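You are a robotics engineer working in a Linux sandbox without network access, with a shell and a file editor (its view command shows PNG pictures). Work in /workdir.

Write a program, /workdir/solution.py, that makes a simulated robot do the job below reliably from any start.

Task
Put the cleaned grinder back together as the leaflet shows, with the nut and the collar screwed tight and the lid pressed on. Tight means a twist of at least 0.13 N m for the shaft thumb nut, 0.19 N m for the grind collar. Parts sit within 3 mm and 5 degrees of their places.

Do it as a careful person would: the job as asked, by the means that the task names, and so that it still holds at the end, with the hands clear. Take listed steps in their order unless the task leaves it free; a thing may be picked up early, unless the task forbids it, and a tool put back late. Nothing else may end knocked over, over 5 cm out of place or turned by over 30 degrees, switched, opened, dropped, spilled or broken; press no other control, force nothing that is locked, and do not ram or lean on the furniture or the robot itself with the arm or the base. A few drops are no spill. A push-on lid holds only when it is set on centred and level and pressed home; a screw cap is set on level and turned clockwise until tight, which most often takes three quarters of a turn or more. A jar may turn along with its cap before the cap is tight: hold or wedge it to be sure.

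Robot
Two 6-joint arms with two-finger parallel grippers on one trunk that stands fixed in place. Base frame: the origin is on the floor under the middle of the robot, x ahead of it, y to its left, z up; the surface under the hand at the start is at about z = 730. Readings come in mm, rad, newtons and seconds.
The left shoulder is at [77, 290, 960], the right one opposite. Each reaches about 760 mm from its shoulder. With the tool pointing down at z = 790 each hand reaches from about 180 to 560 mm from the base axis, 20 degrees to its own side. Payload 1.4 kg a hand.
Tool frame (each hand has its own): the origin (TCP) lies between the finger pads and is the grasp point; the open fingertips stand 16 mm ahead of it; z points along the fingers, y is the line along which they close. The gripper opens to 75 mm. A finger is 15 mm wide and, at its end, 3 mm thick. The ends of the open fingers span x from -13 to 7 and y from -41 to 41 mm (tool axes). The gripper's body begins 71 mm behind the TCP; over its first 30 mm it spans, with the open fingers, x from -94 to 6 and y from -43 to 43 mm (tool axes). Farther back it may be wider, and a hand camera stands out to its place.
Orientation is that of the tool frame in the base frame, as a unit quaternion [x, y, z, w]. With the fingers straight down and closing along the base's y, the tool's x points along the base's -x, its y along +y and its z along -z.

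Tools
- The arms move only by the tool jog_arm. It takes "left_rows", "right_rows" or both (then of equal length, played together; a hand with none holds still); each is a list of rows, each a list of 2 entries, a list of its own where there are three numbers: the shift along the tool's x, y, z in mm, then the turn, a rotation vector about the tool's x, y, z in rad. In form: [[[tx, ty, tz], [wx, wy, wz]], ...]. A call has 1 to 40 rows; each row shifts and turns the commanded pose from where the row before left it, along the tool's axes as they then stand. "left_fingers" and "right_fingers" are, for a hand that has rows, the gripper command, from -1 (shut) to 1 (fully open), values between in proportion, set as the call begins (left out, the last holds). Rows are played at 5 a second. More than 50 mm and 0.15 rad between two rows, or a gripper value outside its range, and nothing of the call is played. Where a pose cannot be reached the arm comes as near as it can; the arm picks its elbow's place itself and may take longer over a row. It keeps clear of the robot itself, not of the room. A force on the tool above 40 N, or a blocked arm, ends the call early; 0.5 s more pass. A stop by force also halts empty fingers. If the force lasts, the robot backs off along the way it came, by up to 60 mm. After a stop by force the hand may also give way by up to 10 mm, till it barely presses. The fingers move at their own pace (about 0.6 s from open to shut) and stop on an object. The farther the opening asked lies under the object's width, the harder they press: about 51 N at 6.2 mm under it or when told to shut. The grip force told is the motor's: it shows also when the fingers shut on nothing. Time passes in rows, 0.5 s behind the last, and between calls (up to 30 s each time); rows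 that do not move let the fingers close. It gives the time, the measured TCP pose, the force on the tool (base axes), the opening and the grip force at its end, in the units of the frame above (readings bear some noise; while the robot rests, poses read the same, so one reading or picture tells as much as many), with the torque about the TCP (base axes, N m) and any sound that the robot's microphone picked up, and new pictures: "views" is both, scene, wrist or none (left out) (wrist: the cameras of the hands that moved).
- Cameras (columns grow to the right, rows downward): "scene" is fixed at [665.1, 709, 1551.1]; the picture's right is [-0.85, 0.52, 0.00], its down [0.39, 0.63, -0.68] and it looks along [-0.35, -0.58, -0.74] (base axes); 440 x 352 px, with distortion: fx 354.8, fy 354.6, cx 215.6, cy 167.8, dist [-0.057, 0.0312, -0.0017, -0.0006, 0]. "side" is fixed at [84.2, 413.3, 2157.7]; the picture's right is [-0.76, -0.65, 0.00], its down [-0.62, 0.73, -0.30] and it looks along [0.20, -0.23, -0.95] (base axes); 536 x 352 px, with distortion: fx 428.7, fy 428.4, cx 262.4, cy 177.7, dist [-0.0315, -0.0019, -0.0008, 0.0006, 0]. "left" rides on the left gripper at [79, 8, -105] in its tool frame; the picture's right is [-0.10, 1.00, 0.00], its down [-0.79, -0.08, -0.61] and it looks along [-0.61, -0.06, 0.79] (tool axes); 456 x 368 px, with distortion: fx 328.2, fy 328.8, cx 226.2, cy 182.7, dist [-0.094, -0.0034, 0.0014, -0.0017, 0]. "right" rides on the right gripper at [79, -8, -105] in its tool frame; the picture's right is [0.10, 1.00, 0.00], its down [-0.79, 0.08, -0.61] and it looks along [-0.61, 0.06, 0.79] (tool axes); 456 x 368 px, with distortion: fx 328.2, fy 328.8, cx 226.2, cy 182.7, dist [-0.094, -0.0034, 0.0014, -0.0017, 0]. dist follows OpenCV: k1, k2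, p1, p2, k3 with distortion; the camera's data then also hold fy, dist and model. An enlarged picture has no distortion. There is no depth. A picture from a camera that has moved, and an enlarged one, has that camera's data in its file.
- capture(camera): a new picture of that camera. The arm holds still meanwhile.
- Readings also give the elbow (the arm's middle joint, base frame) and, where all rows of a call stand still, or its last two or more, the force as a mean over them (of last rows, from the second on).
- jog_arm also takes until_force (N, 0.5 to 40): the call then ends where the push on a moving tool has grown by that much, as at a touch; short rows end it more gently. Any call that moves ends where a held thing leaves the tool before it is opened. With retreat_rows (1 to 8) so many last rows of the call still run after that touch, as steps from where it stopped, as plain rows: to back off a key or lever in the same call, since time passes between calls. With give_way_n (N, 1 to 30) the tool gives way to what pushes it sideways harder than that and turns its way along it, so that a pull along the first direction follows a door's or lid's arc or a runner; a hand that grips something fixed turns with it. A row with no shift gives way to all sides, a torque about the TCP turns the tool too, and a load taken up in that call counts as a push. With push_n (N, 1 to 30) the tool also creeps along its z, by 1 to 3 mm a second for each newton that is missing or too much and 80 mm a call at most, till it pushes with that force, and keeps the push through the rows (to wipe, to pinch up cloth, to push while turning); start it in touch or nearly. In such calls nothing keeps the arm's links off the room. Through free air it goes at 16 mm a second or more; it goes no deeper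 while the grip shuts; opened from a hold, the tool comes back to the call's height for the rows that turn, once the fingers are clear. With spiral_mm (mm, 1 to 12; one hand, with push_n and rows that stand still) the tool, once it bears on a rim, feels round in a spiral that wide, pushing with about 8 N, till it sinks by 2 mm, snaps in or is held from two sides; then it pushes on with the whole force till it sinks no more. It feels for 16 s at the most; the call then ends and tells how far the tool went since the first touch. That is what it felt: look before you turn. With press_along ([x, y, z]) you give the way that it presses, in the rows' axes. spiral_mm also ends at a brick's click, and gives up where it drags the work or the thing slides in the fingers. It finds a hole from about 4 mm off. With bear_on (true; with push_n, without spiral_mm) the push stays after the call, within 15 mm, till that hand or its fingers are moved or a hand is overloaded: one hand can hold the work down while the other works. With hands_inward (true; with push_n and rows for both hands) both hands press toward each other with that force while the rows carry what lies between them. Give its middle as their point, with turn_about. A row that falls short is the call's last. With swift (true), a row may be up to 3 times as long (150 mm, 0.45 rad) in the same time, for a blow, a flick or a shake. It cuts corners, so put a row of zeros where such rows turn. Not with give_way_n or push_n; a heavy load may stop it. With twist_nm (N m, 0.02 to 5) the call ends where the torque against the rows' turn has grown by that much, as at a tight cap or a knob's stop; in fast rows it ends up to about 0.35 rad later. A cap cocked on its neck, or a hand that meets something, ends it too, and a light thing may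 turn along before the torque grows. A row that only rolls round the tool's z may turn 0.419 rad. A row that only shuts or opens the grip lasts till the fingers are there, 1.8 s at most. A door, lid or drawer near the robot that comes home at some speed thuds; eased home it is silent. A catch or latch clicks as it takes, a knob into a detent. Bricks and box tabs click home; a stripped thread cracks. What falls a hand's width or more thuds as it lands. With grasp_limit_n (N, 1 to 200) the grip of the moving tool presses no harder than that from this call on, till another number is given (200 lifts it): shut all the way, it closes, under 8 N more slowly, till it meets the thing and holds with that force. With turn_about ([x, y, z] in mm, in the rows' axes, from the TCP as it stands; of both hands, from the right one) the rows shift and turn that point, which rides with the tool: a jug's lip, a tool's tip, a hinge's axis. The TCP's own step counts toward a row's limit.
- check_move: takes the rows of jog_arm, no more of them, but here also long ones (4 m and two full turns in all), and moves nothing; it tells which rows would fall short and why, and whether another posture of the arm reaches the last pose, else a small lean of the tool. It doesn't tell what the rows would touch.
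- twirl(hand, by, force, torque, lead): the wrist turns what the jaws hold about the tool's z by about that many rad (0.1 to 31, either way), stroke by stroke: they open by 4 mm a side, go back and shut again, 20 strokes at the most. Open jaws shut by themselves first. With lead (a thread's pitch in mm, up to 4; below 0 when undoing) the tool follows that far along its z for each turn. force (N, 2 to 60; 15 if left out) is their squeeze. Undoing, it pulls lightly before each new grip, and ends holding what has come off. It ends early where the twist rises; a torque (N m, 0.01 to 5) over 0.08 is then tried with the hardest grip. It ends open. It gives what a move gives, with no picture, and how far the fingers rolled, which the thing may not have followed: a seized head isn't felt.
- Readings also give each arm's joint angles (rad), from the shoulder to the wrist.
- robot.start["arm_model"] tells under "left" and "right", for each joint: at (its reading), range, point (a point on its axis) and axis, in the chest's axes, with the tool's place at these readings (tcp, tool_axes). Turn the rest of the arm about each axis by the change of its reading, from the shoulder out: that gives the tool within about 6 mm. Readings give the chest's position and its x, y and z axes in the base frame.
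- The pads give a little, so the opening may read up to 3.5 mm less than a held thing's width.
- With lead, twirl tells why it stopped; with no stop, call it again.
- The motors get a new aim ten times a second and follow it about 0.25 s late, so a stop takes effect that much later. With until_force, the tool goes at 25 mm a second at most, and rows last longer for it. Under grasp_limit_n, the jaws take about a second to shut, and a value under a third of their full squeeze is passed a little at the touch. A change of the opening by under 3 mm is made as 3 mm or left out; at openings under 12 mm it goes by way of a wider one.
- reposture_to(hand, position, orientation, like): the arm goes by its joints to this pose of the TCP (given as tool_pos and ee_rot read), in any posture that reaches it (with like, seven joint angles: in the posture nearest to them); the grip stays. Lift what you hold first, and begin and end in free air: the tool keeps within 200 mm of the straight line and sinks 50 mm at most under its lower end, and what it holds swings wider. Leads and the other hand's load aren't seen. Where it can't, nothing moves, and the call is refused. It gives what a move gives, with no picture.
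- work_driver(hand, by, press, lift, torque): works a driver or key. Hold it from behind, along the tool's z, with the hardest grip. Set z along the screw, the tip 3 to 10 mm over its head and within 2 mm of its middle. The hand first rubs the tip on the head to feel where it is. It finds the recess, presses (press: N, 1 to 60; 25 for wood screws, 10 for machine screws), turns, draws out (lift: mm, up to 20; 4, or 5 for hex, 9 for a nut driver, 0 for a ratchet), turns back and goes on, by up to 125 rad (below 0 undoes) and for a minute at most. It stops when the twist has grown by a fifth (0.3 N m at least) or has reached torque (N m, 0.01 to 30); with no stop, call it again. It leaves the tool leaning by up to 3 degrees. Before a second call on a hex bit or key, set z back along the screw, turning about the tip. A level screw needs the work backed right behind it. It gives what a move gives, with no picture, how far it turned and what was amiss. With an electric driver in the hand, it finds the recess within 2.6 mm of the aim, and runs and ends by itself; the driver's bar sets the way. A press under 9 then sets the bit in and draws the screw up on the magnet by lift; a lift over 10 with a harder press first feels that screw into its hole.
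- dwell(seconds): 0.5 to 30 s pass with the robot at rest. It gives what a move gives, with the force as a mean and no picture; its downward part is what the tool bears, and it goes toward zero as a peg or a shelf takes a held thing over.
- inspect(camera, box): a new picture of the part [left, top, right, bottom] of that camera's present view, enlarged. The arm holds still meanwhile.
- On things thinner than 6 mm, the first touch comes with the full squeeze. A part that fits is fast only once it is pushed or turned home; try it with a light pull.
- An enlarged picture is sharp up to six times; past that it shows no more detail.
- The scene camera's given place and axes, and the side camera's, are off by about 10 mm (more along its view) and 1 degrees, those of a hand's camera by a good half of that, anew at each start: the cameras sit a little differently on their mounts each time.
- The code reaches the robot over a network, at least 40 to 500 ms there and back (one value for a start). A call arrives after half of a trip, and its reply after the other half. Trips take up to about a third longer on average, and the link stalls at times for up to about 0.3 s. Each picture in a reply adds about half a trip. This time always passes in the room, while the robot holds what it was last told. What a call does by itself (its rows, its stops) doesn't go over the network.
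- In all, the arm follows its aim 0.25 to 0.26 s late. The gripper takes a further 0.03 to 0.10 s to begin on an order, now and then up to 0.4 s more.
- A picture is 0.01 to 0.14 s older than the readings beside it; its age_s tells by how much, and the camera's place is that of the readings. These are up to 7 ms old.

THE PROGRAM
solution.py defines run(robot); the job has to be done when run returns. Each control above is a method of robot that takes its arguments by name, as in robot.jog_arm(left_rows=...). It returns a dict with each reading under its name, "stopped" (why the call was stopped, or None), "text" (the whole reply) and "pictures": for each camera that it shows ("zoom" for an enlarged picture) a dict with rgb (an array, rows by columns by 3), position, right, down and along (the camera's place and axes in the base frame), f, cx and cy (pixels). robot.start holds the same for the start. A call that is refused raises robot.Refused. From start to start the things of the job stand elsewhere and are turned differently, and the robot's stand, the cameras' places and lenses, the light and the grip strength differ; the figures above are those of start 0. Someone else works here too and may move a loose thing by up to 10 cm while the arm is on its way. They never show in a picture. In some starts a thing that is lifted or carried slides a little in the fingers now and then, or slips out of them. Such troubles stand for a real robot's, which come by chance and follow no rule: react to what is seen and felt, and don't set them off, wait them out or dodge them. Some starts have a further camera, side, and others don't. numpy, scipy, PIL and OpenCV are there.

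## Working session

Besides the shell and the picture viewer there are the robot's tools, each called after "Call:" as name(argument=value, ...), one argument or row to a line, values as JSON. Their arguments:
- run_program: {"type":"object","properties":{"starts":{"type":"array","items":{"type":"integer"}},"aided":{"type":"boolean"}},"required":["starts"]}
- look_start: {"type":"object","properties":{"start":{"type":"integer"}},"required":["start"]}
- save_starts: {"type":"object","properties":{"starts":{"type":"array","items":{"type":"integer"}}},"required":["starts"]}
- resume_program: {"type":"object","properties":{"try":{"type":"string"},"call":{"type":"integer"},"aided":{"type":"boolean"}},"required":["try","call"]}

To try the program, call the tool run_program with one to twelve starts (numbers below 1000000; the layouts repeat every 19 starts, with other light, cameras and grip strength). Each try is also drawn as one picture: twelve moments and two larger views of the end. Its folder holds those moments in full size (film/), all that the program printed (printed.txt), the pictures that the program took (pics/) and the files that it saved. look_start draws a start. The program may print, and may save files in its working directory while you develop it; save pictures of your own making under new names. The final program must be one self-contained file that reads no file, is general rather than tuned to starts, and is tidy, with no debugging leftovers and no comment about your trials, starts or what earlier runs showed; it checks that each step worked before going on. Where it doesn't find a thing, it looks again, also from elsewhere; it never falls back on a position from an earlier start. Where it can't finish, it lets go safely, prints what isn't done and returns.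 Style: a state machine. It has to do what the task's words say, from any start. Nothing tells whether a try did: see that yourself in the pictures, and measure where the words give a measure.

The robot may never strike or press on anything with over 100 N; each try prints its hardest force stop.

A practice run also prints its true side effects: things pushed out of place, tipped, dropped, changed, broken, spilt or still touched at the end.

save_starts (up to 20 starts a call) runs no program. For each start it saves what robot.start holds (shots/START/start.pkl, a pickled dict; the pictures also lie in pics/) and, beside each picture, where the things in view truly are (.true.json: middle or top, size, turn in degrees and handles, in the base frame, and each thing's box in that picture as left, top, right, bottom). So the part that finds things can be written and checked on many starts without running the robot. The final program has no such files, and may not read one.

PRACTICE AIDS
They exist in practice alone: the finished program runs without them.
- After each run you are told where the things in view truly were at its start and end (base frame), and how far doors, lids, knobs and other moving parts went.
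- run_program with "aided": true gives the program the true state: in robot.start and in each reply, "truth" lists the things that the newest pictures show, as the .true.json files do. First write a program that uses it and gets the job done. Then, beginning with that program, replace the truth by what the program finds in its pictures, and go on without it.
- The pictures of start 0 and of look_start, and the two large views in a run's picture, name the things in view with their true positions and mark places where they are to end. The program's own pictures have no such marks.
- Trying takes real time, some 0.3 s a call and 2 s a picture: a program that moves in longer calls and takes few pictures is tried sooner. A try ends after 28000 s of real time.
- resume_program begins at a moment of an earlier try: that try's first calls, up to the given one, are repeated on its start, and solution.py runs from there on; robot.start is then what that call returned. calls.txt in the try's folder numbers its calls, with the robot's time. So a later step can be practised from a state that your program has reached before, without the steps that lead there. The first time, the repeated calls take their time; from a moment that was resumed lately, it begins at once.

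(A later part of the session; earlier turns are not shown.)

```bash
cd /workdir; cat src/f_arm.py src/i_skills.py
```

```text
# ---------------------------------------------------------------- the arms

class Setback(Exception):
    """A step did not work out; the state machine decides what to do next."""


def probes(shape):
    """Points on a shape's edges, as balls without size."""
    points = shape.points[::max(1, len(shape.points) // 150)]
    return np.c_[points, np.zeros(len(points))]


def moved(frame, balls):
    return np.c_[apply(frame, balls[:, :3]), balls[:, 3]]


class Arm:
    """One arm: where its hand truly is, and how it is moved.

    `q` are the joint angles as read.  The errors between them and the true pose are the stand's
    shift and turn, an offset for each joint, the sag of four joints, and a drift for the rest.
    """

    DRIFT = np.array([0.8, 0.8, 0.8, 0.002, 0.002, 0.002])
    ERRORS = np.r_[8, 8, 5, 0.015, 0.015, 0.01, 0.002, 0.01, 0.01, 0.05, 0.05, 0.05, 5e-4, 5e-4, 0.005, 0.006, DRIFT]
    SAG = (0.0006, 0.0003, 0.006, 0.015)
    STIFFNESS = np.array([80, 80, 80, 10, 10, 10])
    MASSES = np.array([1.47, 0.98, 0.47, 0.4, 0.7])
    LAG = np.array([2, 4, 5, 3, 3, 3]) * 1e-3
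    WIND_UP = np.array([24, 48, 36, 36, 36, 36]) * 1e-3
    GIRTH = [45] * 10 + [55, 48]
    RUN_UP = 22.0

    def __init__(self, robot, side, belief):
        self.robot, self.side, self.belief = robot, side, belief
        self.chain = Chain(robot.start["arm_model"][side], np.round(robot.start["chest position"]))
        self.span = belief.add(np.r_[np.zeros(12), self.SAG, np.zeros(6)], self.ERRORS)
        self.told = self.aim = self.told_in(robot.start)
        self.adrift, self.play, self.played = True, 0.0, 0
        self.bias = self.sway = np.zeros(3)
        self.load, self.width, self.squash, self.errand, self.spoilt = None, 0.0, 1.0, None, []
        self.read(robot.start)
        belief.constrain(self.jacobian()[:3], apply(inverse(self.frame), self.told[:3, 3]), [5] * 3)
        outward = np.sign(self.chain.base[1])
        self.home = hand_down(self.chain.base * (1, 1, 0) + (300, 130 * outward, 1000), 0.4 * outward, 15 * DEG)
        self.lens = robot.start["pictures"][side]
        mount = inverse(self.told) @ camera_frame(self.lens)
        self.camera = Thing(belief, "camera", mount, (3.6, 3.6, 7.7, 0.007, 0.007, 0.007), self)
        self.fingers = Thing(belief, "fingers", np.eye(4), (0.1, 0.1, 0.1, 0.002, 0.002, 0.002), self)

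    def told_in(self, reply):
        return pose(Rotation.from_quat(reply[f"{self.side}_ee_rot"]).as_matrix(), reply[f"{self.side}_tool_pos"])

    def read(self, reply):
        self.angles = reply[f"{self.side}_joint angles"]
        self.gap = float(reply[f"{self.side}_finger_gap"])
        self.force = np.array(reply[f"{self.side}_contact_force"])
        self.note(self.told_in(reply))

    def note(self, told):
        distance, angle = gap_between(self.told, told)
        if distance + 250 * angle > 0.3:
            self.belief.fade(slice(self.span.stop - 6, self.span.stop),
                             math.exp(-(distance + 250 * angle + 2) / 120), self.DRIFT)
        self.told = told
        self.q, aimed = self.chain.solve(told), self.chain.solve(self.aim)
        if self.q is None:
            self.q = np.array(self.angles)[Chain.JOINTS]
        if aimed is not None and not self.adrift:
            self.play = -0.002 * np.clip((aimed[0] - self.q[0]) / 0.003, -1, 1)

    # The error model

    def weights(self, q):
        """Torques of gravity on the four joints that sag."""
        points, axes, tool = self.chain.links(q)
        wrist = apply(tool, self.chain.wrist)
        centres = np.array([(points[1] + points[2]) / 2, 0.55 * points[2] + 0.45 * points[3],
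                            (points[3] + wrist) / 2, wrist, apply(tool, (-44, 0, -100))])
        arms = [self.MASSES[j - 1:] @ (centres[j - 1:] - points[j]) for j in range(1, 5)]
        return (np.cross(arms, -9.81e-3 * UP) * axes[1:5]).sum(axis=1)

    def bend(self, q):
        errors = self.belief.mean[self.span]
        return errors[6:12] + np.r_[self.play, errors[12:16] * self.weights(q), 0]

    def ends(self):
        """The errors before and behind the joints, as poses."""
        errors, base = self.belief.mean[self.span], self.chain.base
        return shift(*base) @ twist(errors[:6]) @ shift(*-base), twist(errors[16:])

    def frame_at(self, q):
        stand, drift = self.ends()
        return stand @ self.chain.forward(q + self.bend(q)) @ drift

    @property
    def frame(self):
        return self.frame_at(self.q)

    def joints_for(self, frame):
        """The readings at which the hand truly has this pose; None out of reach."""
        stand, drift = self.ends()
        true = self.chain.solve(inverse(stand) @ frame @ inverse(drift))
        return None if true is None else true - self.bend(true - self.belief.mean[self.span][6:12])

    def strain(self, frames, pitch, least=0.05):
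        """How awkward each of a stack of poses is for a hand that should lean by `pitch`; infinite if it is impossible."""
        stand, drift = self.ends()
        q = self.chain.solve_all(inverse(stand) @ frames @ inverse(drift)) - self.belief.mean[self.span][6:12]
        slack, (back, side, along) = self.chain.slack(q), frames[:, 2, :3].T
        lean = np.arctan2(-back, -along)
        costs = (0.35 * np.abs(q[:, 5]) + 0.4 * np.abs(q[:, 4] - math.pi / 2) + 5 * np.maximum(0, 0.2 - slack)
                 + 2 * np.abs(side) + 1.15 * np.abs(lean - pitch) + 2 * np.maximum(0, np.abs(lean) - 0.6))
        for failed in self.spoilt:
            turned_by = 3 - (frames[:, :3, :3] * failed[:3, :3]).sum(axis=(1, 2))
            costs += 1.2 * np.exp(-8 * turned_by) * (np.linalg.norm(frames[:, :3, 3] - failed[:3, 3], axis=1) < 100)
        return np.where((slack > least) & (along < -0.34) & (np.abs(side) < 0.55), costs, np.inf)

    def jacobian(self):
        points, axes, tool = self.chain.links(self.q + self.bend(self.q))
        joints = adjoint(inverse(tool)) @ np.c_[np.cross(points, axes), axes].T
        result = np.zeros((6, len(self.belief.mean)))
        result[:, self.span] = np.c_[adjoint(inverse(tool) @ shift(*self.chain.base)), joints,
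                                     joints[:, 1:5] * self.weights(self.q), np.eye(6)]
        return result

    def balls(self, q, gap=None, frame=None):
        """The arm as balls (x, y, z, radius): coarse and as read, or, given a gap, with the true hand in detail."""
        points, _, tool = self.chain.links(q)
        frame = tool if gap is None else frame
        links = np.vstack([np.linspace(points[1], points[2], 6), np.linspace(points[2], points[3], 6)[1:], points[4]])
        hand = COARSE_HAND if gap is None else hand_balls(round(gap))
        return np.vstack([np.c_[links, self.GIRTH], moved(frame, hand)])

    def load_balls(self):
        return moved(self.load.local, probes(self.load.shape)) if self.load else None

    # Moving

    def rows(self, aims):
        """Rows of jog_arm through these commanded poses, and the pose after each."""
        rows, poses = [], [self.aim]
        for aim in aims:
            start = poses[-1]
            distance, angle = gap_between(start, aim)
            count = max(1, math.ceil(distance / 48), math.ceil(angle / 0.145))
            for k in range(count):
                poses.append(between(start, aim, (k + 1) / count))
                step = untwist(inverse(poses[-2]) @ poses[-1])
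                rows.append([step[:3].tolist(), step[3:].tolist()])
        return rows, poses[1:]

    def jog(self, aims, gap=None, **options):
        """Play commanded poses.  Returns the last reply; `adrift` tells that the aim is no longer known."""
        rows, poses = self.rows(aims)
        self.played += len(rows)
        if gap is not None:
            options[f"{self.side}_fingers"] = float(np.clip(gap / 37.5 - 1, -1, 1))
        for i in range(0, len(rows), 40):
            reply = self.robot.jog_arm(**{f"{self.side}_rows": rows[i:i + 40]}, **options)
            cut_short = bool(reply["stopped"]) or "out of reach" in reply["text"]
            self.aim = poses[:i + 40][-1]
            self.adrift = self.adrift or cut_short or "push_n" in options
            self.read(reply)
            if cut_short or "push_n" in options:
                self.aim = self.told
                break
        return reply

    def follow(self, path, gap=None, **options):
        """Play joint angles; a move that is cut short is a setback."""
        reply = self.jog([self.chain.forward(q) for q in path], gap, **options)
        if reply["stopped"] or "out of reach" in reply["text"]:
            raise Setback(f"the {self.side} arm was stopped: {reply['stopped'] or 'out of reach'}")

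    def paced(self, path):
        """A closely spaced path thinned to rows as long as allowed, slowing toward both ends."""
        path = np.vstack([self.q, path])
        poses = [self.chain.forward(q) for q in path]
        lengths = np.cumsum([0] + [max(np.divide(gap_between(a, b), (46, 0.14))) for a, b in zip(poses, poses[1:])])
        marks = np.cumsum(np.r_[0.5, np.ones(math.ceil(lengths[-1] + 0.1) - 1), 0.4, 0.15, 0])
        return np.array([np.interp(marks * lengths[-1] / marks[-1], lengths, joint) for joint in path.T]).T

    def objection(self, path):
        """Why the robot would not go through these joint angles; empty if it would."""
        poses = [self.aim] + [self.chain.forward(q) for q in path[::math.ceil(len(path) / 40)]]
        steps = [untwist(inverse(a) @ b) for a, b in zip(poses, poses[1:])]
        try:
            reply = self.robot.check_move(**{f"{self.side}_rows": [[s[:3].tolist(), s[3:].tolist()] for s in steps]})
        except self.robot.Refused:
            return ""
        return reply.get(f"{self.side} hand would fall short") or ""

    def regain(self):
        """In free air: make sure of the commanded pose, which is lost at a stop and creeps over many rows."""
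        if self.adrift or self.played > 150:
            self.aim = self.told if self.adrift else self.aim
            try:
                self.read(self.robot.reposture_to(
                    hand=self.side, position=self.aim[:3, 3].tolist(), like=list(self.angles),
                    orientation=Rotation.from_matrix(self.aim[:3, :3]).as_quat().tolist()))
                self.adrift, self.played = False, 0
            except self.robot.Refused:
                pass

    def grip(self, gap, force=200):
        self.jog([self.aim], gap, grasp_limit_n=force)

    def line(self, goal, way, heights):
        """Joint angles for poses that lie back from a goal by these heights."""
        path = [self.joints_for(shift(*(np.asarray(way) * height)) @ goal) for height in heights]
        if min(self.chain.slack(q) for q in path) < 0:
            raise Setback(f"the {self.side} arm cannot reach there")

    def glide(self, goal, way, gain, **options):
        """Come in to a pose against the direction `way`, with each joint turning one way so that its lag repeats.

        What the hand misses by is made up for in the next glide.
        """
        shares = np.array([0.5, 1, 1, 0.7, 0.4, 0.15, 0, 0, 0])
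        path = self.line(shift(*self.bias) @ goal, way, self.RUN_UP * np.array([0.7, 1, 1, 0.85, 0.7, 0.5, 0.3, 0.12, 0]))
        signs = np.where(path[-1] - path[1] > -2e-3, 1, -1)
        extra = signs * np.maximum(self.WIND_UP - signs * (path[-1] - path[1]), 0)
        self.follow(path - shares[:, None] * extra + signs * self.LAG, **options)
        self.bias = np.clip(self.bias + gain * np.clip(goal[:3, 3] - self.frame[:3, 3], -4, 4), -6, 6)

    def advance(self, goal, step=3.0, **options):
        """Go straight on to a pose near by, keeping the lag that the joints have."""
        count = math.ceil(gap_between(self.frame, goal)[0] / step)
        offset = goal[:3, 3] - self.frame[:3, 3]
        path = self.line(self.frame, offset, np.arange(count + 1) / count)
        self.follow(path[1:] - path[0] + self.chain.solve(self.aim), **options)

    def settle(self, goal, gaps, within):
        """Bring an empty hand to a pose near by.  Going from one gap to the other shakes the joints free of friction."""
        for _ in range(4):
            aim = shift(*self.bias) @ goal
            count = math.ceil(gap_between(self.frame, aim)[0] / 8 + 0.01)
            self.follow(self.line(aim, self.frame[:3, 3] - aim[:3, 3], np.arange(count)[::-1] / count), gaps[0])
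            self.grip(gaps[1])
            miss = goal[:3, 3] - self.frame[:3, 3]
            if norm(miss @ goal[:3, :3] * (1, 0.5, 1)) < within:
                break
            self.bias = np.clip(self.bias + 0.5 * miss, -5, 5)
            within *= 1.15

    def line_up(self, goal, way, height, within, look=lambda: None, **options):
        """Come to rest at a height over goal(), at most `within` to its side, with the joints ready to go on."""
        looked = None
        for gain in (0.8, 0.5, 0.4, 0.4):
            self.glide(shift(*(height * way)) @ goal(), way, gain, **options)
            if looked is None or gap_between(looked, self.frame)[0] > 3:
                looked = self.frame
                look()
            if norm(np.cross(goal()[:3, 3] - self.frame[:3, 3], way)) < within:
                break
            within *= 1.25

    def slide(self, offset, step=10.0, gap=None, **options):
        """Move straight by an offset in the base frame."""
        count = math.ceil(norm(offset) / step)
        path = self.line(self.frame, offset, np.arange(1, count + 1) / count)
        self.follow(path + self.LAG * np.clip((path[-1] - self.q) / 0.01, -1, 1), gap, **options)

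    def wiggle(self, goal, reach, force):
        """Press with a force at a pose while circling ever wider, till the hand sinks or truly strays by `reach`.

        What the hand ends aside by is made up for in the next wiggle.
        """
        lean, start, way = self.lean(PAD, force), self.frame[:3, 3], unit(force)

        def circle(radii):
            angles = heading(self.frame[:3, 3] - start) + 0.9 * np.arange(len(radii))
            self.follow([self.line(shift(*self.sway) @ goal, (math.cos(a), math.sin(a), 0), [r])[0] + lean
                         for a, r in zip(angles, radii)])

        for radius in (2.5, 3.7, 4.8, 6, 7):
            circle([radius] * 9)
            gone = self.frame[:3, 3] - start
            if gone @ way > 1.5 or norm(np.cross(gone, way)) > reach:
                break
        circle(np.linspace(radius, 0, 10))
        self.sway = np.clip(self.sway + 0.7 * np.cross(np.cross(way, goal[:3, 3] - self.frame[:3, 3]), way), -4, 4)

    def lean(self, point, force):
        """How far the joints are told to go on so that a point of the hand presses with a force."""
        points, axes, _ = self.chain.links(self.q)
        torques = (np.cross(apply(self.told, point) - points, force) * axes).sum(axis=1) / 1000
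        return torques * (1 / self.STIFFNESS + np.r_[0, self.SAG, 0])


# ---------------------------------------------------------------- taking, seating and setting down parts

class Lost(Setback):
    """A thing is not where it was."""

    def __init__(self, thing):
        super().__init__(f"the {thing.kind} is not where it was")
        self.thing = thing


def level_axes(shape, frame):
    """The room's axes at the middle of a shape, in the shape's own frame."""
    return pose(frame[:3, :3].T, (shape.low + shape.high) / 2)


def depth_in(part, hand, way):
    """How far a part stands out over the pads of a hand with this pose, in a direction."""
    return (apply(part.frame, part.shape.points) @ way).max() - apply(hand, PAD) @ way


class Fitter(Planner):
    """The hands' skills."""

    MARKS = ("collar", "hopper", "bellows")

    def look_for(self, arm, part):
        """Look at a part that a hand is about to take.  Tells whether it was found; None if the camera cannot see it."""
        return self.sight(arm, [part])[0] if self.in_sight(arm, part) else None

    def close_on(self, part, grasp, plan):
        """Shut the fingers on a part, with the grasp planned anew as it is seen better.  Returns that grasp."""
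        seen = False
        for look in range(3):
            arm, goal = grasp.arm, part.frame @ grasp.local
            hover = shift(*(self.HOVER * way_out(goal))) @ goal
            distance, angle = gap_between(arm.frame, hover)
            if look and distance < 12 and angle < 0.1:
                break
            self.travel(arm, hover, grasp.opening)
            found = self.look_for(arm, part)
            if found is False:
                raise Lost(part)
            seen, grasp = seen or found, plan([arm]) if look < 2 else grasp
            if not grasp:
                raise Setback(f"the {part.kind} cannot be taken as planned")
        goal = part.frame @ grasp.local
        clear = min(depth_in(part, goal, way_out(goal)) + 11, self.HOVER)
        arm.settle(shift(*(clear * way_out(goal))) @ goal, (max(grasp.opening - 10, 0), grasp.opening), 1.6)
        if (grasp.width < 25 or not seen) and self.look_for(arm, part) is False and not seen:
            raise Lost(part)
        arm.settle(part.frame @ grasp.local, (grasp.opening, grasp.width + 5), 1.0 + 0.02 * grasp.width)
        arm.grip(0, RECIPES[part.kind].force)
        return grasp

    def take(self, part, grasp, onward):
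        """Pick a part up from the table or from the grinder."""
        grasp = self.close_on(part, grasp, lambda arms: self.plan_grasp(part, part.frame, arms, onward))
        arm, way, rise = grasp.arm, way_out(part.frame @ grasp.local), 30
        if abs(arm.gap - grasp.width + 1) > min(4, 0.6 * grasp.width):
            raise Setback(f"the fingers missed the {part.kind}") if part.holder else Lost(part)
        if part.holder is self.body:
            way, rise = self.body.frame[:3, 2], RECIPES[part.kind].guide + 8
        self.hold(arm, part, grasp)
        arm.slide(rise * way)

    def tug(self, part):
        """Pinch a part that offers no proper grasp, and draw it to a freer place.  It may turn on the way."""
        pinches = Pinches(part)

        def plan(arms):
            return self.plan_grasp(part, part.frame, arms, lambda *_: 0, pinches)

        grasp = plan(self.arms)
        if not grasp or self.close_on(part, grasp, plan).arm.gap < 2:
            raise Lost(part)
        arm, rise = grasp.arm, BOARD + 9 - apply(part.frame, sole(part.shape))[:, 2].min()
        arm.load, arm.width = part, arm.gap
        part.hand_over(arm, (2, 2, 1, 0.1, 0.1, 0.2), level_axes(part.shape, part.frame))
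        arm.slide(rise * UP + 5 * unit((arm.chain.base - part.middle) * (1, 1, 0)), 4)
        arm.slide(self.plan_tug(arm))
        arm.slide(-8 * UP, 4)
        self.let_go(arm, None, UP, 35, grasp.opening)

    def hold(self, arm, part, grasp):
        """The fingers have shut on a part: it has come to their middle and lies along the pads."""
        arm.load, arm.width = part, arm.gap
        centre, line = grasp.grip[:3, 3], grasp.grip[:3, 2]
        unsure = angle_between(part.frame[:3, 2], UP) > 0.1 or grasp.width < 8
        part.hand_over(arm, (0.4, 0.4, 0.3, 0.03, 0.03, 0.06) * np.array(3 if unsure else 1), centre)
        closing = np.r_[part.local[1, :3], 0, 0, 0]
        self.belief.rewrite(part.span, np.eye(len(self.belief.mean))[part.span], 9 * np.outer(closing, closing))
        lines = [line, grasp.grip[:3, 0]] if centre[0] and part.kind == "chute" else [line]
        jacobian = [closing[:3] @ adjoint(shift(*-centre))[:3], *(np.r_[0, 0, 0, np.cross(line, closing[:3])] for line in lines)]
        miss = np.r_[-apply(part.local, centre)[1], -np.dot(lines, closing[:3])]
        self.belief.constrain(jacobian @ part.jacobian_from(arm), miss, [0.2 + 0.6 * unsure] + [0.02] * len(lines))

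    def see_held(self, arm, look):
        """Look at a held part; it is sought more widely if it has slid in the fingers."""
        part, local = arm.load, arm.load.local
        pads = inverse(local) @ shift(*PAD)
        for spread in ((2.5, 0.4, 2.5, 0.05, 0.2, 0.05), (4, 0.6, 4, 0.12, 0.35, 0.12), None):
            if look() is not False:
                return
            if spread:
                part.loosen(spread, pads)
        part.put(arm.frame @ local, (1, 0.5, 1, 0.03, 0.05, 0.03), arm, pads)
        raise Setback(f"the {part.kind} is not in the fingers as it was")

    def post_watcher(self, arm, part, descent):
        """Bring the other hand's camera where it sees a held part come down, from the side.  Returns that arm, or None."""
        watcher, middle = self.other(arm), part.middle
        points = apply(part.frame, probes(part.shape)[::3, :3])
        covers = self.covers(part, ()) + [(hand_shape(round(arm.gap)), shift(*descent) @ arm.frame, 0.8)]

        def merit(eye):
            angle = angle_between(eye - middle, arm.camera.frame[:3, 3] - middle)
            shown = (self.showing(points, eye, part, [arm]) + 2 * (1 - hidden_by(covers, points + descent, eye).mean())) / 3
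            return min(1, 1.25 * shown) ** 1.5 * min(1, math.sin(angle) / 0.75)

        local = apply(inverse(watcher.camera.frame), middle)
        if (150 < local[2] < 340 and angle_between(local, (0, -0.2, 1)) < 0.25 and merit(watcher.camera.frame[:3, 3]) > 0.7
                and self.room(watcher).from_robot(watcher.q) > 30):
            return watcher
        frame = self.viewpoint(watcher, middle, (250, 300, 350), merit, (25, 35, 12, 45), 45)
        return watcher if frame is not None and self.go(watcher, frame, 75) else None

    def compare(self, arm, part):
        """Look at a part and the grinder in one picture.  Returns the part's fit, False or None."""
        marks = [thing for thing in self.things if thing.holder is self.body and thing is not part and thing.kind in self.MARKS]
        things = [self.body, *sorted(marks, key=lambda thing: thing.local[2, 3])[-2:], part]
        seat = RECIPES[part.kind].seat
        seat = apply(self.body.frame, seat if part.kind in ("cup", "chute") else (0, 0, seat[2] - 8 if marks else 135))
        around = seat + 42 * np.array([(1, 0, 0), (-1, 0, 0), (0, 1, 0), (0, -1, 0), (0, 0, -0.4)])
        points = np.vstack([apply(part.frame, part.shape.points), around])
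        *known, found = self.sight(arm, things, points, 3)
        if False in known and not any(known):
            slant = angle_between(self.body.frame[:3, 2], UP)
            self.body.loosen((8, 8, 0.3 + 20 * slant, 0.002 + slant / 5, 0.002 + slant / 5, 0.15), (25, 0, 0))
            if not any(self.sight(arm, things[:-1])):
                raise Lost(self.body)
            found = self.sight(arm, things, points, 3)[-1]
        return found

    def offset(self, part, seat):
        """A part's place relative to a seat, and its tilt."""
        relative = inverse(self.body.frame @ seat) @ part.frame
        return relative[:3, 3], angle_between(relative[:3, 2], UP)

    def insert(self, arm, part):
        """Bring a held part down into its place, or onto its thread.  Returns the seat."""
        recipe, clear = RECIPES[part.kind], RECIPES[part.kind].guide + 3
        way = self.body.frame[:3, 2]

        def goal():
            return self.body.frame @ seat @ inverse(part.local)

        for look in range(3):
            best = self.to_seat(part, False)(arm, inverse(part.local), arm.gap + 1)
            if not best:
                raise Setback(f"the {part.kind} cannot be seated as it is held")
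            _, seat, drop = best
            hover = shift(*((clear + arm.RUN_UP) * way)) @ goal()
            distance, angle = gap_between(arm.frame, hover)
            if look and distance < 12 and angle < 0.1:
                break
            self.travel(arm, hover)
            self.see_held(arm, lambda: self.compare(arm, part))
        watcher = self.post_watcher(arm, part, -arm.RUN_UP * way)
        if watcher and recipe.width < 25:
            self.compare(watcher, part)

        def look():
            fits = [self.compare(camera, part) for camera in (arm, watcher) if camera]
            return any(fits) or (False if False in fits else None)

        def height():
            return self.offset(part, seat)[0][2]

        def astray():
            return norm(self.offset(part, seat)[0][:2])

        for attempt in range(5):
            arm.line_up(goal, way, clear, 0.8, lambda: self.see_held(arm, look))
            for level in sorted({max(recipe.guide - 3.5, drop - 1), max(recipe.guide - 8, drop - 1), drop - 1})[::-1]:
                if height() > level:
                    arm.advance(shift(*(level * way)) @ goal(), 2 if level > recipe.guide - 9 else 4)
                for _ in range(2):
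                    if height() > max(level + 1.2, drop + 0.8) and astray() < 5:
                        arm.wiggle(shift(*((height() - 1) * way)) @ goal(), 1.8 + 0.4 * attempt, -1.5 * way)
                if height() > level + 3 or astray() > 5:
                    break
            part.loosen((0.5, 0.5, 1, 0.04, 0.04, 0.03), apply(inverse(part.local), PAD))
            look()
            if height() < recipe.rest + recipe.drop + 1.5 and astray() < 2.8:
                return seat
            arm.slide(max(clear + 4 - height(), 5) * way, 5)
        raise Setback(f"the {part.kind} does not go in")

    def let_go(self, arm, holder, way, rise, opening=13):
        """Open the fingers and leave; the part stays with a holder, or in the room."""
        part = arm.load
        arm.follow([arm.q])
        arm.grip(max(arm.gap + 6, opening))
        arm.load = None
        part.hand_over(holder, (1, 1, 1, 0.03, 0.03, 0.05))
        self.leave(arm, way, max(rise, depth_in(part, arm.frame, way) + 22))

    def set_down(self, part):
        """Lay a held part on a free place of the board; it is let go askew if the hand has no room otherwise."""
        arm, destination = part.holder, self.to_board(part, (0, 6, -6, 12, -12, 30, -30, 50, -50))
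        for _ in range(3):
            before = part.local
            way = destination(arm, inverse(before), arm.gap + 1)
            if not way:
                raise Setback(f"no place to set the {part.kind} down")
            frame, goal = way[1:]
            self.travel(arm, shift(z=8 + arm.RUN_UP) @ lowered(part.shape, goal @ before, BOARD) @ inverse(before))
            with contextlib.suppress(Setback):
                self.see_held(arm, lambda: self.sight(arm, [part])[0])
            if gap_between(before, part.local)[1] < 0.1:
                break
        goal = lowered(part.shape, goal @ part.local, BOARD) @ inverse(part.local)
        arm.glide(shift(z=8) @ goal, UP, 0)
        arm.advance(shift(z=-1) @ goal)
        self.let_go(arm, None, UP, 35)
        frame = shift(*(part.middle - apply(frame, (part.shape.low + part.shape.high) / 2)) * (1, 1, 0)) @ frame
        loose = 0.005 if frame[2, 2] > 0.99 else 0.08
        part.put(frame, (4, 4, 0.3 + 20 * loose, loose, loose, 0.15), None, level_axes(part.shape, frame))

    def confirm(self, part, enough, afresh=False):
        """Look at a part on the grinder till enough cameras have found it.  Tells whether any has; None if none sees it."""
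        fits = []
        for moving, arm in itertools.product((afresh, True), self.arms):
            if sum(map(bool, fits)) >= (1 if moving and not afresh else enough):
                break
            if self.face(arm, part) if moving else self.in_sight(arm, part):
                fits.append(self.compare(arm, part))
                if fits[-1] is False and fits.count(False) == 2 and not any(fits):
                    part.loosen((3, 3, 8, 0.2, 0.2, 0.2), level_axes(part.shape, np.eye(4)))
        return any(fits) or (False if False in fits else None)

    def nearest_seat(self, part):
        local = inverse(self.body.frame) @ part.frame
        return min(self.seats(part), key=lambda seat: np.dot(gap_between(seat, local), (1, 20)))

    def misfit(self, part):
        """How far a part on the grinder is from its place, as a share of what is allowed."""
        recipe = RECIPES[part.kind]
        seat = self.nearest_seat(part) @ twist(recipe.droop)
        place, tilt = self.offset(part, seat)
        turn = gap_between(seat, part.local)[1] if recipe.turns < 24 else tilt
        leeway = 5 * DEG + 1.2 / (part.shape.high - part.shape.low).max()
        if part.kind == "spring":
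            return max(norm(place[:2]) / 4.5, place[2] / 3, turn / (2 * leeway))
        return max(norm(place[:2]) / 2.8, -place[2] / 3, (place[2] - recipe.rest) / 2.5, turn / leeway)
```

```bash
cd /workdir; cat src/i_plan.py
```

```text
# ---------------------------------------------------------------- how parts are held, and where they go

def across(width, *heights, cost=0.0, nose=0.0):
    """Grips across a round part: cost, the frame between the pads, width, and how far ahead on the pads it lies."""
    return [(cost + 0.5 * k, shift(z=height), width, nose) for k, height in enumerate(heights)]


def by_wall(radius, width, *heights, cost=0.0):
    return [(cost + 0.5 * k, shift(y=side * radius, z=height), width, 0) for k, height in enumerate(heights) for side in (1, -1)]


CHUTE_GRIPS = ([(0.5 * k, shift(-14, 0, z) @ spin(z=turn), 21.5, 0) for k, z in enumerate((33, 36)) for turn in (0, math.pi)] +
               [(1.0, shift(-22, 0, 32.85) @ spin(x=turn), 13.7, 0) for turn in (TURN / 4, -TURN / 4)] +
               [(1.0, shift(z=z) @ spin(z=k * TURN / 24), 22, 0) for z in (6, 14, 32) for k in range(24)])
CHUTE_UPS = [(0.39, 0, 0.92), (1, 0, 0), (0, 1, 0), (0, -1, 0), (0, 0, -1)]


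@dataclass
class Recipe:
    """Where a part belongs, in the grinder body's frame, and how it gets there.

    It is guided over the last `guide` millimetres and may be let go `drop` above the place where it comes to rest,
    which is `rest` over its seat if it has a thread.  It fits in so many `turns`, and may lie tilted by `lies` degrees.
    Left to itself in its seat, it shifts and turns by `droop`.
    """

    seat: tuple
    guide: float
    grips: list
    drop: float = 1.0
    rest: float = 0.0
    force: float = 200
    turns: int = 24
    lies: tuple = (90, 180)
    pitch: float = 15 * DEG
    room: float = 0.7
    droop: tuple = (0, 0, 0, 0, 0, 0)

    @property
    def width(self):
        return self.grips[0][2]


# In the leaflet's order.
RECIPES = {
    "cup": Recipe((89.9, 0, 24), 3, across(53, 48, 52) + by_wall(24.4, 4.2, 53, cost=1) + across(53, 29, 8, cost=2), force=25),
    "chute": Recipe((85.6, 0, 89.7), 14, CHUTE_GRIPS, turns=1, droop=(-1.2, 0, -2, 0, 4 * DEG, 0)),
    "sweeper": Recipe((0, 0, 130), 44, across(17.2, 9.6, 10.4, 11.2) + across(39.6, 1.2, cost=3), 15, lies=(180,)),
    "cone": Recipe((0, 0, 142), 32, across(30, 6, 8, 10, 3), 10, lies=(106, 180)),
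    "spacer": Recipe((0, 0, 159), 15, across(16, 2.5, 4, 5), 6, lies=(90,)),
    "nut": Recipe((0, 0, 163), 11, across(18, 6, 8), rest=7.2, lies=(90,)),
    "spring": Recipe((35, 0, 130), 9.2, across(9, 13.5, nose=3) + across(9, 13.5, cost=0.5) + across(9, 10, 7, cost=2)
                     + across(9, 13.2, cost=2.5, nose=5.5), 5.6, force=20, lies=(90,), pitch=35 * DEG, room=1.2),
    "carrier": Recipe((0, 0, 136.1), 13.9, across(58, 20, 21.5) + across(58, 12, 4, cost=2), 4, turns=3),
    "ring": Recipe((0, 0, 143.1), 17.1, across(47, 17.5, 19) + across(47, 11, 4, cost=2), 7),
    "collar": Recipe((0, 0, 142.2), 7.8, across(57, 36, 40) + by_wall(41.6, 4.8, 5, cost=2), rest=4.4),
    "guard": Recipe((0, 0, 168.4), 18.8, across(12.4, 22, 26) + across(43, 5, cost=2), 8, lies=(129, 90)),
    "hopper": Recipe((0, 0, 179.2), 8, across(57, 26, 30) + across(57, 14, cost=2) + across(44, 3.5, cost=2)),
    "bellows": Recipe((0, 0, 209.2), 6, by_wall(24.3, 7.4, 33.5) + by_wall(22.8, 4.4, 2, cost=2), force=20),
    "lid": Recipe((0, 0, 242.2), 5, across(57, 11.5, 13) + across(43, 2.5, cost=2), rest=1.4),
}


def ups_of(kind):
    """Which of its own directions may point up when a part lies on a level top; the most upright first."""
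    return CHUTE_UPS if kind == "chute" else [(math.sin(a * DEG), 0, math.cos(a * DEG)) for a in (0, *RECIPES[kind].lies)]


def sole(shape):
    """A shape's edge points, lowered so that they reach down as far as it does."""
    return shape.points - UP * (shape.points[:, 2].min() - shape.low[2])


def lowered(shape, frame, level):
    """The pose, raised or lowered, in which a shape touches a level."""
    return shift(z=level - apply(frame, sole(shape))[:, 2].min()) @ frame


def resting(shape, up):
    """The pose of a shape that lies over the origin with this side up."""
    return lowered(shape, pose(swing(up, UP)) @ shift(*-(shape.low + shape.high) / 2), 0)


def lowest(frames, balls):
    """For each pose, how far down these balls reach."""
    return (frames[..., 2, :3] @ balls[:, :3].T + frames[..., 2, 3:] - balls[:, 3]).min(axis=-1)


def way_out(frame):
    """The direction nearest to straight up in which open fingers leave what is between them."""
    return unit(UP - frame[2, 1] * frame[:3, 1])


class Holds:
    """All the ways to hold a kind of part.  Those that differ only by a turn that is all the same are one family."""

    SLACK = 0.05

    def __init__(self, kind):
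        self.shape, recipe = SHAPES[kind], RECIPES[kind]
        yaws, pitches = range(1 if kind == "chute" else 24), np.arange(-180, 180, 5) * DEG
        rows = [(cost, spin(z=k * TURN / 24), grip, width, spin(y=math.pi - pitch) @ shift(*-PAD) @ shift(x=-nose),
                 (k - k % (24 // recipe.turns)) * len(pitches))
                for cost, grip, width, nose in recipe.grips for k in yaws for pitch in pitches]
        self.costs, turns, grips, self.widths, hands, back = map(np.array, zip(*rows))
        self.grips, self.unturned, self.locals = turns @ grips, grips @ hands, turns @ grips @ hands
        self.families = np.arange(len(rows)) - back

    def space(self, hand, opening):
        """How far a hand with this pose in the part's frame stays from the part."""
        balls = moved(hand, hand_balls(round(opening)))
        return (self.shape.distance(balls[:, :3], 40) - balls[:, 3]).min()

    @functools.lru_cache(None)
    def closes(self, i):
        """Whether the pads are the first of the hand to meet the part."""
        return self.space(self.locals[i], self.widths[i] + 1) > -1.3

    @functools.lru_cache(None)
    def usable(self, up):
        """The families of holds that leave the hand room to come and go when the part lies with this side up."""
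        frame = resting(self.shape, up)
        goals, openings = frame @ self.unturned, self.widths + 8
        return {i for i in set(self.families.tolist()) if goals[i, 2, 2] < -0.34 and abs(goals[i, 2, 1]) < 0.55
                and lowest(goals[i], hand_balls(round(openings[i]))) > 0.5 and self.closes(i)
                and all(self.space(inverse(frame) @ shift(*(height * way_out(goals[i]))) @ goals[i], openings[i]) > 0.5
                        for height in (0, 8, 18))}


class Pinches:
    """Rough holds on a part as it lies, with the pads anywhere on it; laid out like Holds."""

    SLACK = 0.01

    def __init__(self, part):
        shape, back, steps, rows = part.shape, inverse(part.frame), np.arange(-36, 37), []
        points = RANDOM.uniform(shape.low, shape.high, (2000, 3))
        points = points[shape.distance(points) < 1]
        for point, yaw in itertools.product(apply(part.frame, points[:40]), np.arange(0, TURN, 10 * DEG)):
            line = apply(back @ hand_down(point, yaw), np.outer(steps, (0, 1, 0)))
            within = np.nonzero(shape.distance(line) < 3)[0][[0, -1]]
            grip, width = pose(back[:3, :3], line[within].mean(axis=0)) @ spin(z=yaw), within[1] - within[0]
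            rows += [((width + norm(grip[:3, 3] - points.mean(axis=0))) / 12, grip, width,
                      grip @ spin(y=math.pi - pitch * DEG) @ shift(*-PAD)) for pitch in (-30, -15, 0, 15, 30, 37, 43, 48)]
        self.costs, self.grips, self.widths, self.locals = map(np.array, zip(*rows))
        self.families = np.arange(len(rows))


holds_of = functools.lru_cache(None)(Holds)


@dataclass
class Grasp:
    """A way to take a part: the frame between the pads and the hand's pose, both in the part's frame."""

    arm: Arm
    grip: np.ndarray
    local: np.ndarray
    width: float
    opening: float
    cost: float


class Planner(Bench):
    """Choosing grasps with what comes after them in mind.

    A destination is a function of an arm, its pose in the part's frame and the part's width there.
    It gives the cost of getting the part there and how to do so, or None.
    """

    HOVER = 45.0
    DETOUR = 15.0

    def seats(self, part):
        """The poses, in the body's frame, in which a part is in its place."""
        recipe = RECIPES[part.kind]
        places = [recipe.seat]
        if part.kind == "spring":
            places = [apply(spin(z=slot), recipe.seat) for slot in SLOTS]
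            others = [thing.local[:3, 3] for thing in self.things if thing.holder is self.body and thing is not part]
            places = [place for place in places if all(norm(place - other) > 10 for other in others)]
        first = SLOTS[0] if part.kind == "carrier" else 0
        return np.array([shift(*place) @ spin(z=first + k * TURN / recipe.turns)
                         for place in places for k in range(recipe.turns)])

    def to_seat(self, part, strict=True):
        """The destination of a part in its place: it gives cost, seat and height of letting go."""
        recipe, seats, body = RECIPES[part.kind], self.seats(part), self.body.frame
        rooms = {arm: self.room(arm, [part], alone=True) for arm in self.arms}
        drops = recipe.rest + np.linspace(0, recipe.drop, 4)
        rises = np.array([shift(z=height) for height in np.r_[drops, drops[-1] + 4, drops[-1] + 9, recipe.guide + 4]])
        top = shift(z=recipe.guide + 5 + Arm.RUN_UP)

        def destination(arm, local, width):
            costs = arm.strain(body @ seats @ top @ local, recipe.pitch, 0.07 if strict else 0.025)
            order = np.argsort(costs)[:np.isfinite(costs).sum()]
            if not len(order):
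                return None
            spaces = rooms[arm].spaces(body @ seats[order, None] @ rises @ local, hand_balls(round(width + 5)), 4)
            spaces = np.minimum.accumulate(spaces.reshape(len(order), -1)[:, ::-1], axis=1)[:, :-5:-1]
            totals = (costs[order, None] + 0.15 * (4 - spaces) + 1.5 * np.maximum(0, recipe.room + 1 - spaces)
                      + 0.05 * (drops - drops[0]))
            totals[spaces < recipe.room - (0 if strict else 1.5)] = np.inf
            for i in np.argsort(totals.min(axis=1)):
                k, seat = totals[i].argmin(), seats[order[i]]
                if totals[i, k] < np.inf and min(rooms[arm].at(body @ seat @ rise @ local, width + 5, cap=4, slack=0.02)
                                                 for rise in (rises[k], top)) > min(spaces[i, k], 3) - 0.1:
                    return totals[i, k], seat, drops[k]
            return None

        return destination

    def spots(self, part):
        """Places all over the board, and the cost of each for laying a part there."""
        places = apply(self.board.frame, np.mgrid[-115:116:23, -375:376:25, :1].reshape(3, -1).T)
        free = [thing.shape.distance(apply(inverse(thing.frame), places + 6 * UP), 150)
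                for thing in self.things if thing not in (part, self.board)]
        free = np.min(free + [cdist(places, apply(self.board.frame, [POST, *PEGS])).min(axis=1)], axis=0)
        free -= (part.shape.high - part.shape.low).max() / 2
        costs = np.maximum(0, 70 - free) / 30 + np.linalg.norm(places[:, :2] - (400, 0), axis=1) / 400
        return places, np.where(free > 15, costs, np.inf)

    def free_spots(self, part):
        """Some free places on the board that lie well apart, each with its cost."""
        (places, costs), spots = self.spots(part), []
        while len(spots) < 10 and costs.min() < np.inf:
            spots.append((costs.min(), places[costs.argmin()]))
            costs[np.linalg.norm(places - spots[-1][1], axis=1) < 85] = np.inf
        return spots

    def stages(self, part):
        """For each side that may be up: the cost of the detours that are still to come, and of the holds that lead on."""
        holds, ups, stages = holds_of(part.kind), ups_of(part.kind), {}
        ups = ups + [(-x, y, z) for x, y, z in ups if part.kind != "chute" and x > 0.1]
        onward, askew = self.families(part, self.to_seat(part)), (0,) if part.kind == "chute" else range(-2, 3)
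        for detours in range(len(ups)):
            for up in ups:
                if up not in stages and any(onward(arm, i) < np.inf for i in holds.usable(up) for arm in self.arms):
                    stages[up] = detours * self.DETOUR, onward
            good = {i + k for up in stages for i in holds.usable(up) for k in askew}
            onward = functools.partial(lambda good, _, i: 0 if i in good else np.inf, good)
        return {up: stages.get(up, (len(ups) * self.DETOUR, None)) for up in ups}

    def to_board(self, part, leans):
        """The destination of a part that is set down for a better grasp, askew by one of so many degrees.

        It gives the cost, the pose in which the part comes to rest, and that of the hand.
        """
        stages, is_round = self.stages(part), part.kind != "chute"
        rows = [(cost + 0.7 * (1 - up[2]) + stages[up][0], shift(*place) @ spin(z=k * TURN / 24) @ resting(part.shape, up),
                 stages[up][1], k * (up[2] > 0.99))
                for cost, place in self.free_spots(part) for up in stages for k in range(24)]
        if not rows:
            return lambda *_: None
        costs, frames, onwards, back = map(np.array, zip(*rows))
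        rooms = {arm: self.room(arm, [part], alone=True) for arm in self.arms}

        @functools.lru_cache(None)
        def further(i):
            if not onwards[i]:
                return 2
            grasp = self.plan_grasp(part, frames[i], self.arms, onwards[i])
            return grasp.cost if grasp else 2 * self.DETOUR + 3

        def destination(arm, local, width):
            roll, best = spin(z=is_round * (TURN / 4 - heading(local[:3, 1]))), None
            for lean in np.array(leans) * DEG:
                goals = frames @ roll @ local @ shift(*PAD) @ spin(y=lean) @ shift(*-PAD)
                totals = costs + 100 * lean ** 2 + arm.strain(goals, RECIPES[part.kind].pitch)
                totals[lowest(goals, hand_balls(round(width + 8))) < BOARD + 0.3] = np.inf
                for i in np.argsort(totals)[:np.isfinite(totals).sum()]:
                    if best and totals[i] + 2 > best[0]:
                        break
                    total = totals[i] + further(i - back[i])
                    if ((not best or total < best[0])
                            and min(rooms[arm].at(shift(z=z) @ goals[i], width + 8) for z in (6, 45)) > 5):
                        best = total, frames[i] @ roll, goals[i]
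            return best

        return destination

    def plan_tug(self, arm):
        """How far a hand is to draw what it holds, straight and just over the board, to a freer place."""
        (places, costs), room = self.spots(arm.load), self.room(arm)
        offsets = (places - arm.load.middle) * (1, 1, 0)
        lengths = np.linalg.norm(offsets, axis=1)
        costs = np.where((lengths > 45) & (lengths < 220), costs + lengths / 100, np.inf)
        for offset in offsets[np.argsort(costs)[:np.isfinite(costs).sum()]]:
            frames = [shift(*(share * offset)) @ arm.frame for share in np.linspace(1, 0.1, 12)]
            if all(room.at(frame, arm.gap, arm.load_balls(), 3, 0) > 2 for frame in frames):
                return offset
        raise Setback(f"no room to draw the {arm.load.kind} away")

    def families(self, part, destination):
        """A function that tells, and remembers, the cost of a destination for an arm and a family of holds."""
        holds = holds_of(part.kind)

        @functools.lru_cache(None)
        def onward(arm, i):
            way = holds.closes(i) and destination(arm, holds.locals[i], holds.widths[i])
            return way[0] if way else np.inf

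        return onward

    def permitted(self, room, goal):
        """Near its stand the robot itself is asked whether the hand may come down to a pose."""
        path = room.arm.line(goal, way_out(goal), (self.HOVER, 20, -2))
        return min(map(room.from_robot, path)) > 22 or "robot's body" not in room.arm.objection(path)

    def plan_grasp(self, part, frame, arms, onward, holds=None):
        """The best way for one of these arms to take a part that has this pose; None if there is none."""
        holds, best = holds or holds_of(part.kind), None
        rooms = [self.room(arm, [part], [(part.shape, frame)], True) for arm in arms]
        costs = holds.costs + [arm.strain(frame @ holds.locals, RECIPES[part.kind].pitch, holds.SLACK) for arm in arms]
        for k, i in zip(*np.unravel_index(np.argsort(costs, None)[:np.isfinite(costs).sum()], costs.shape)):
            if best and costs[k, i] > best.cost - 0.7:
                break
            goal = frame @ holds.locals[i]
            if not best and rooms[k].spaces(goal, hand_balls(round(holds.widths[i] + 8)), 1)[0] < 0.5:
                continue
            cost = costs[k, i] + onward(arms[k], holds.families[i])
            if cost >= (best.cost if best else np.inf):
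                continue
            way = [shift(*(height * way_out(goal))) @ goal for height in (0, 8, 18, 30, self.HOVER + 5)]
            for extra, spare in ((0, 14), (0.5, 8)):
                opening = min(75, holds.widths[i] + spare)
                space = rooms[k].spaces(way, hand_balls(round(opening)), 4).min()
                total = cost + extra + 0.25 * (4 - space)
                if (space > 0.5 and (not best or total < best.cost)
                        and min(rooms[k].at(end, opening, slack=0.6 * holds.SLACK) for end in way[::4]) > 0.5
                        and self.permitted(rooms[k], goal)):
                    best = Grasp(arms[k], holds.grips[i], holds.locals[i], holds.widths[i], opening, total)
                if space > 1.5 or space < -6:
                    break
        return best
```

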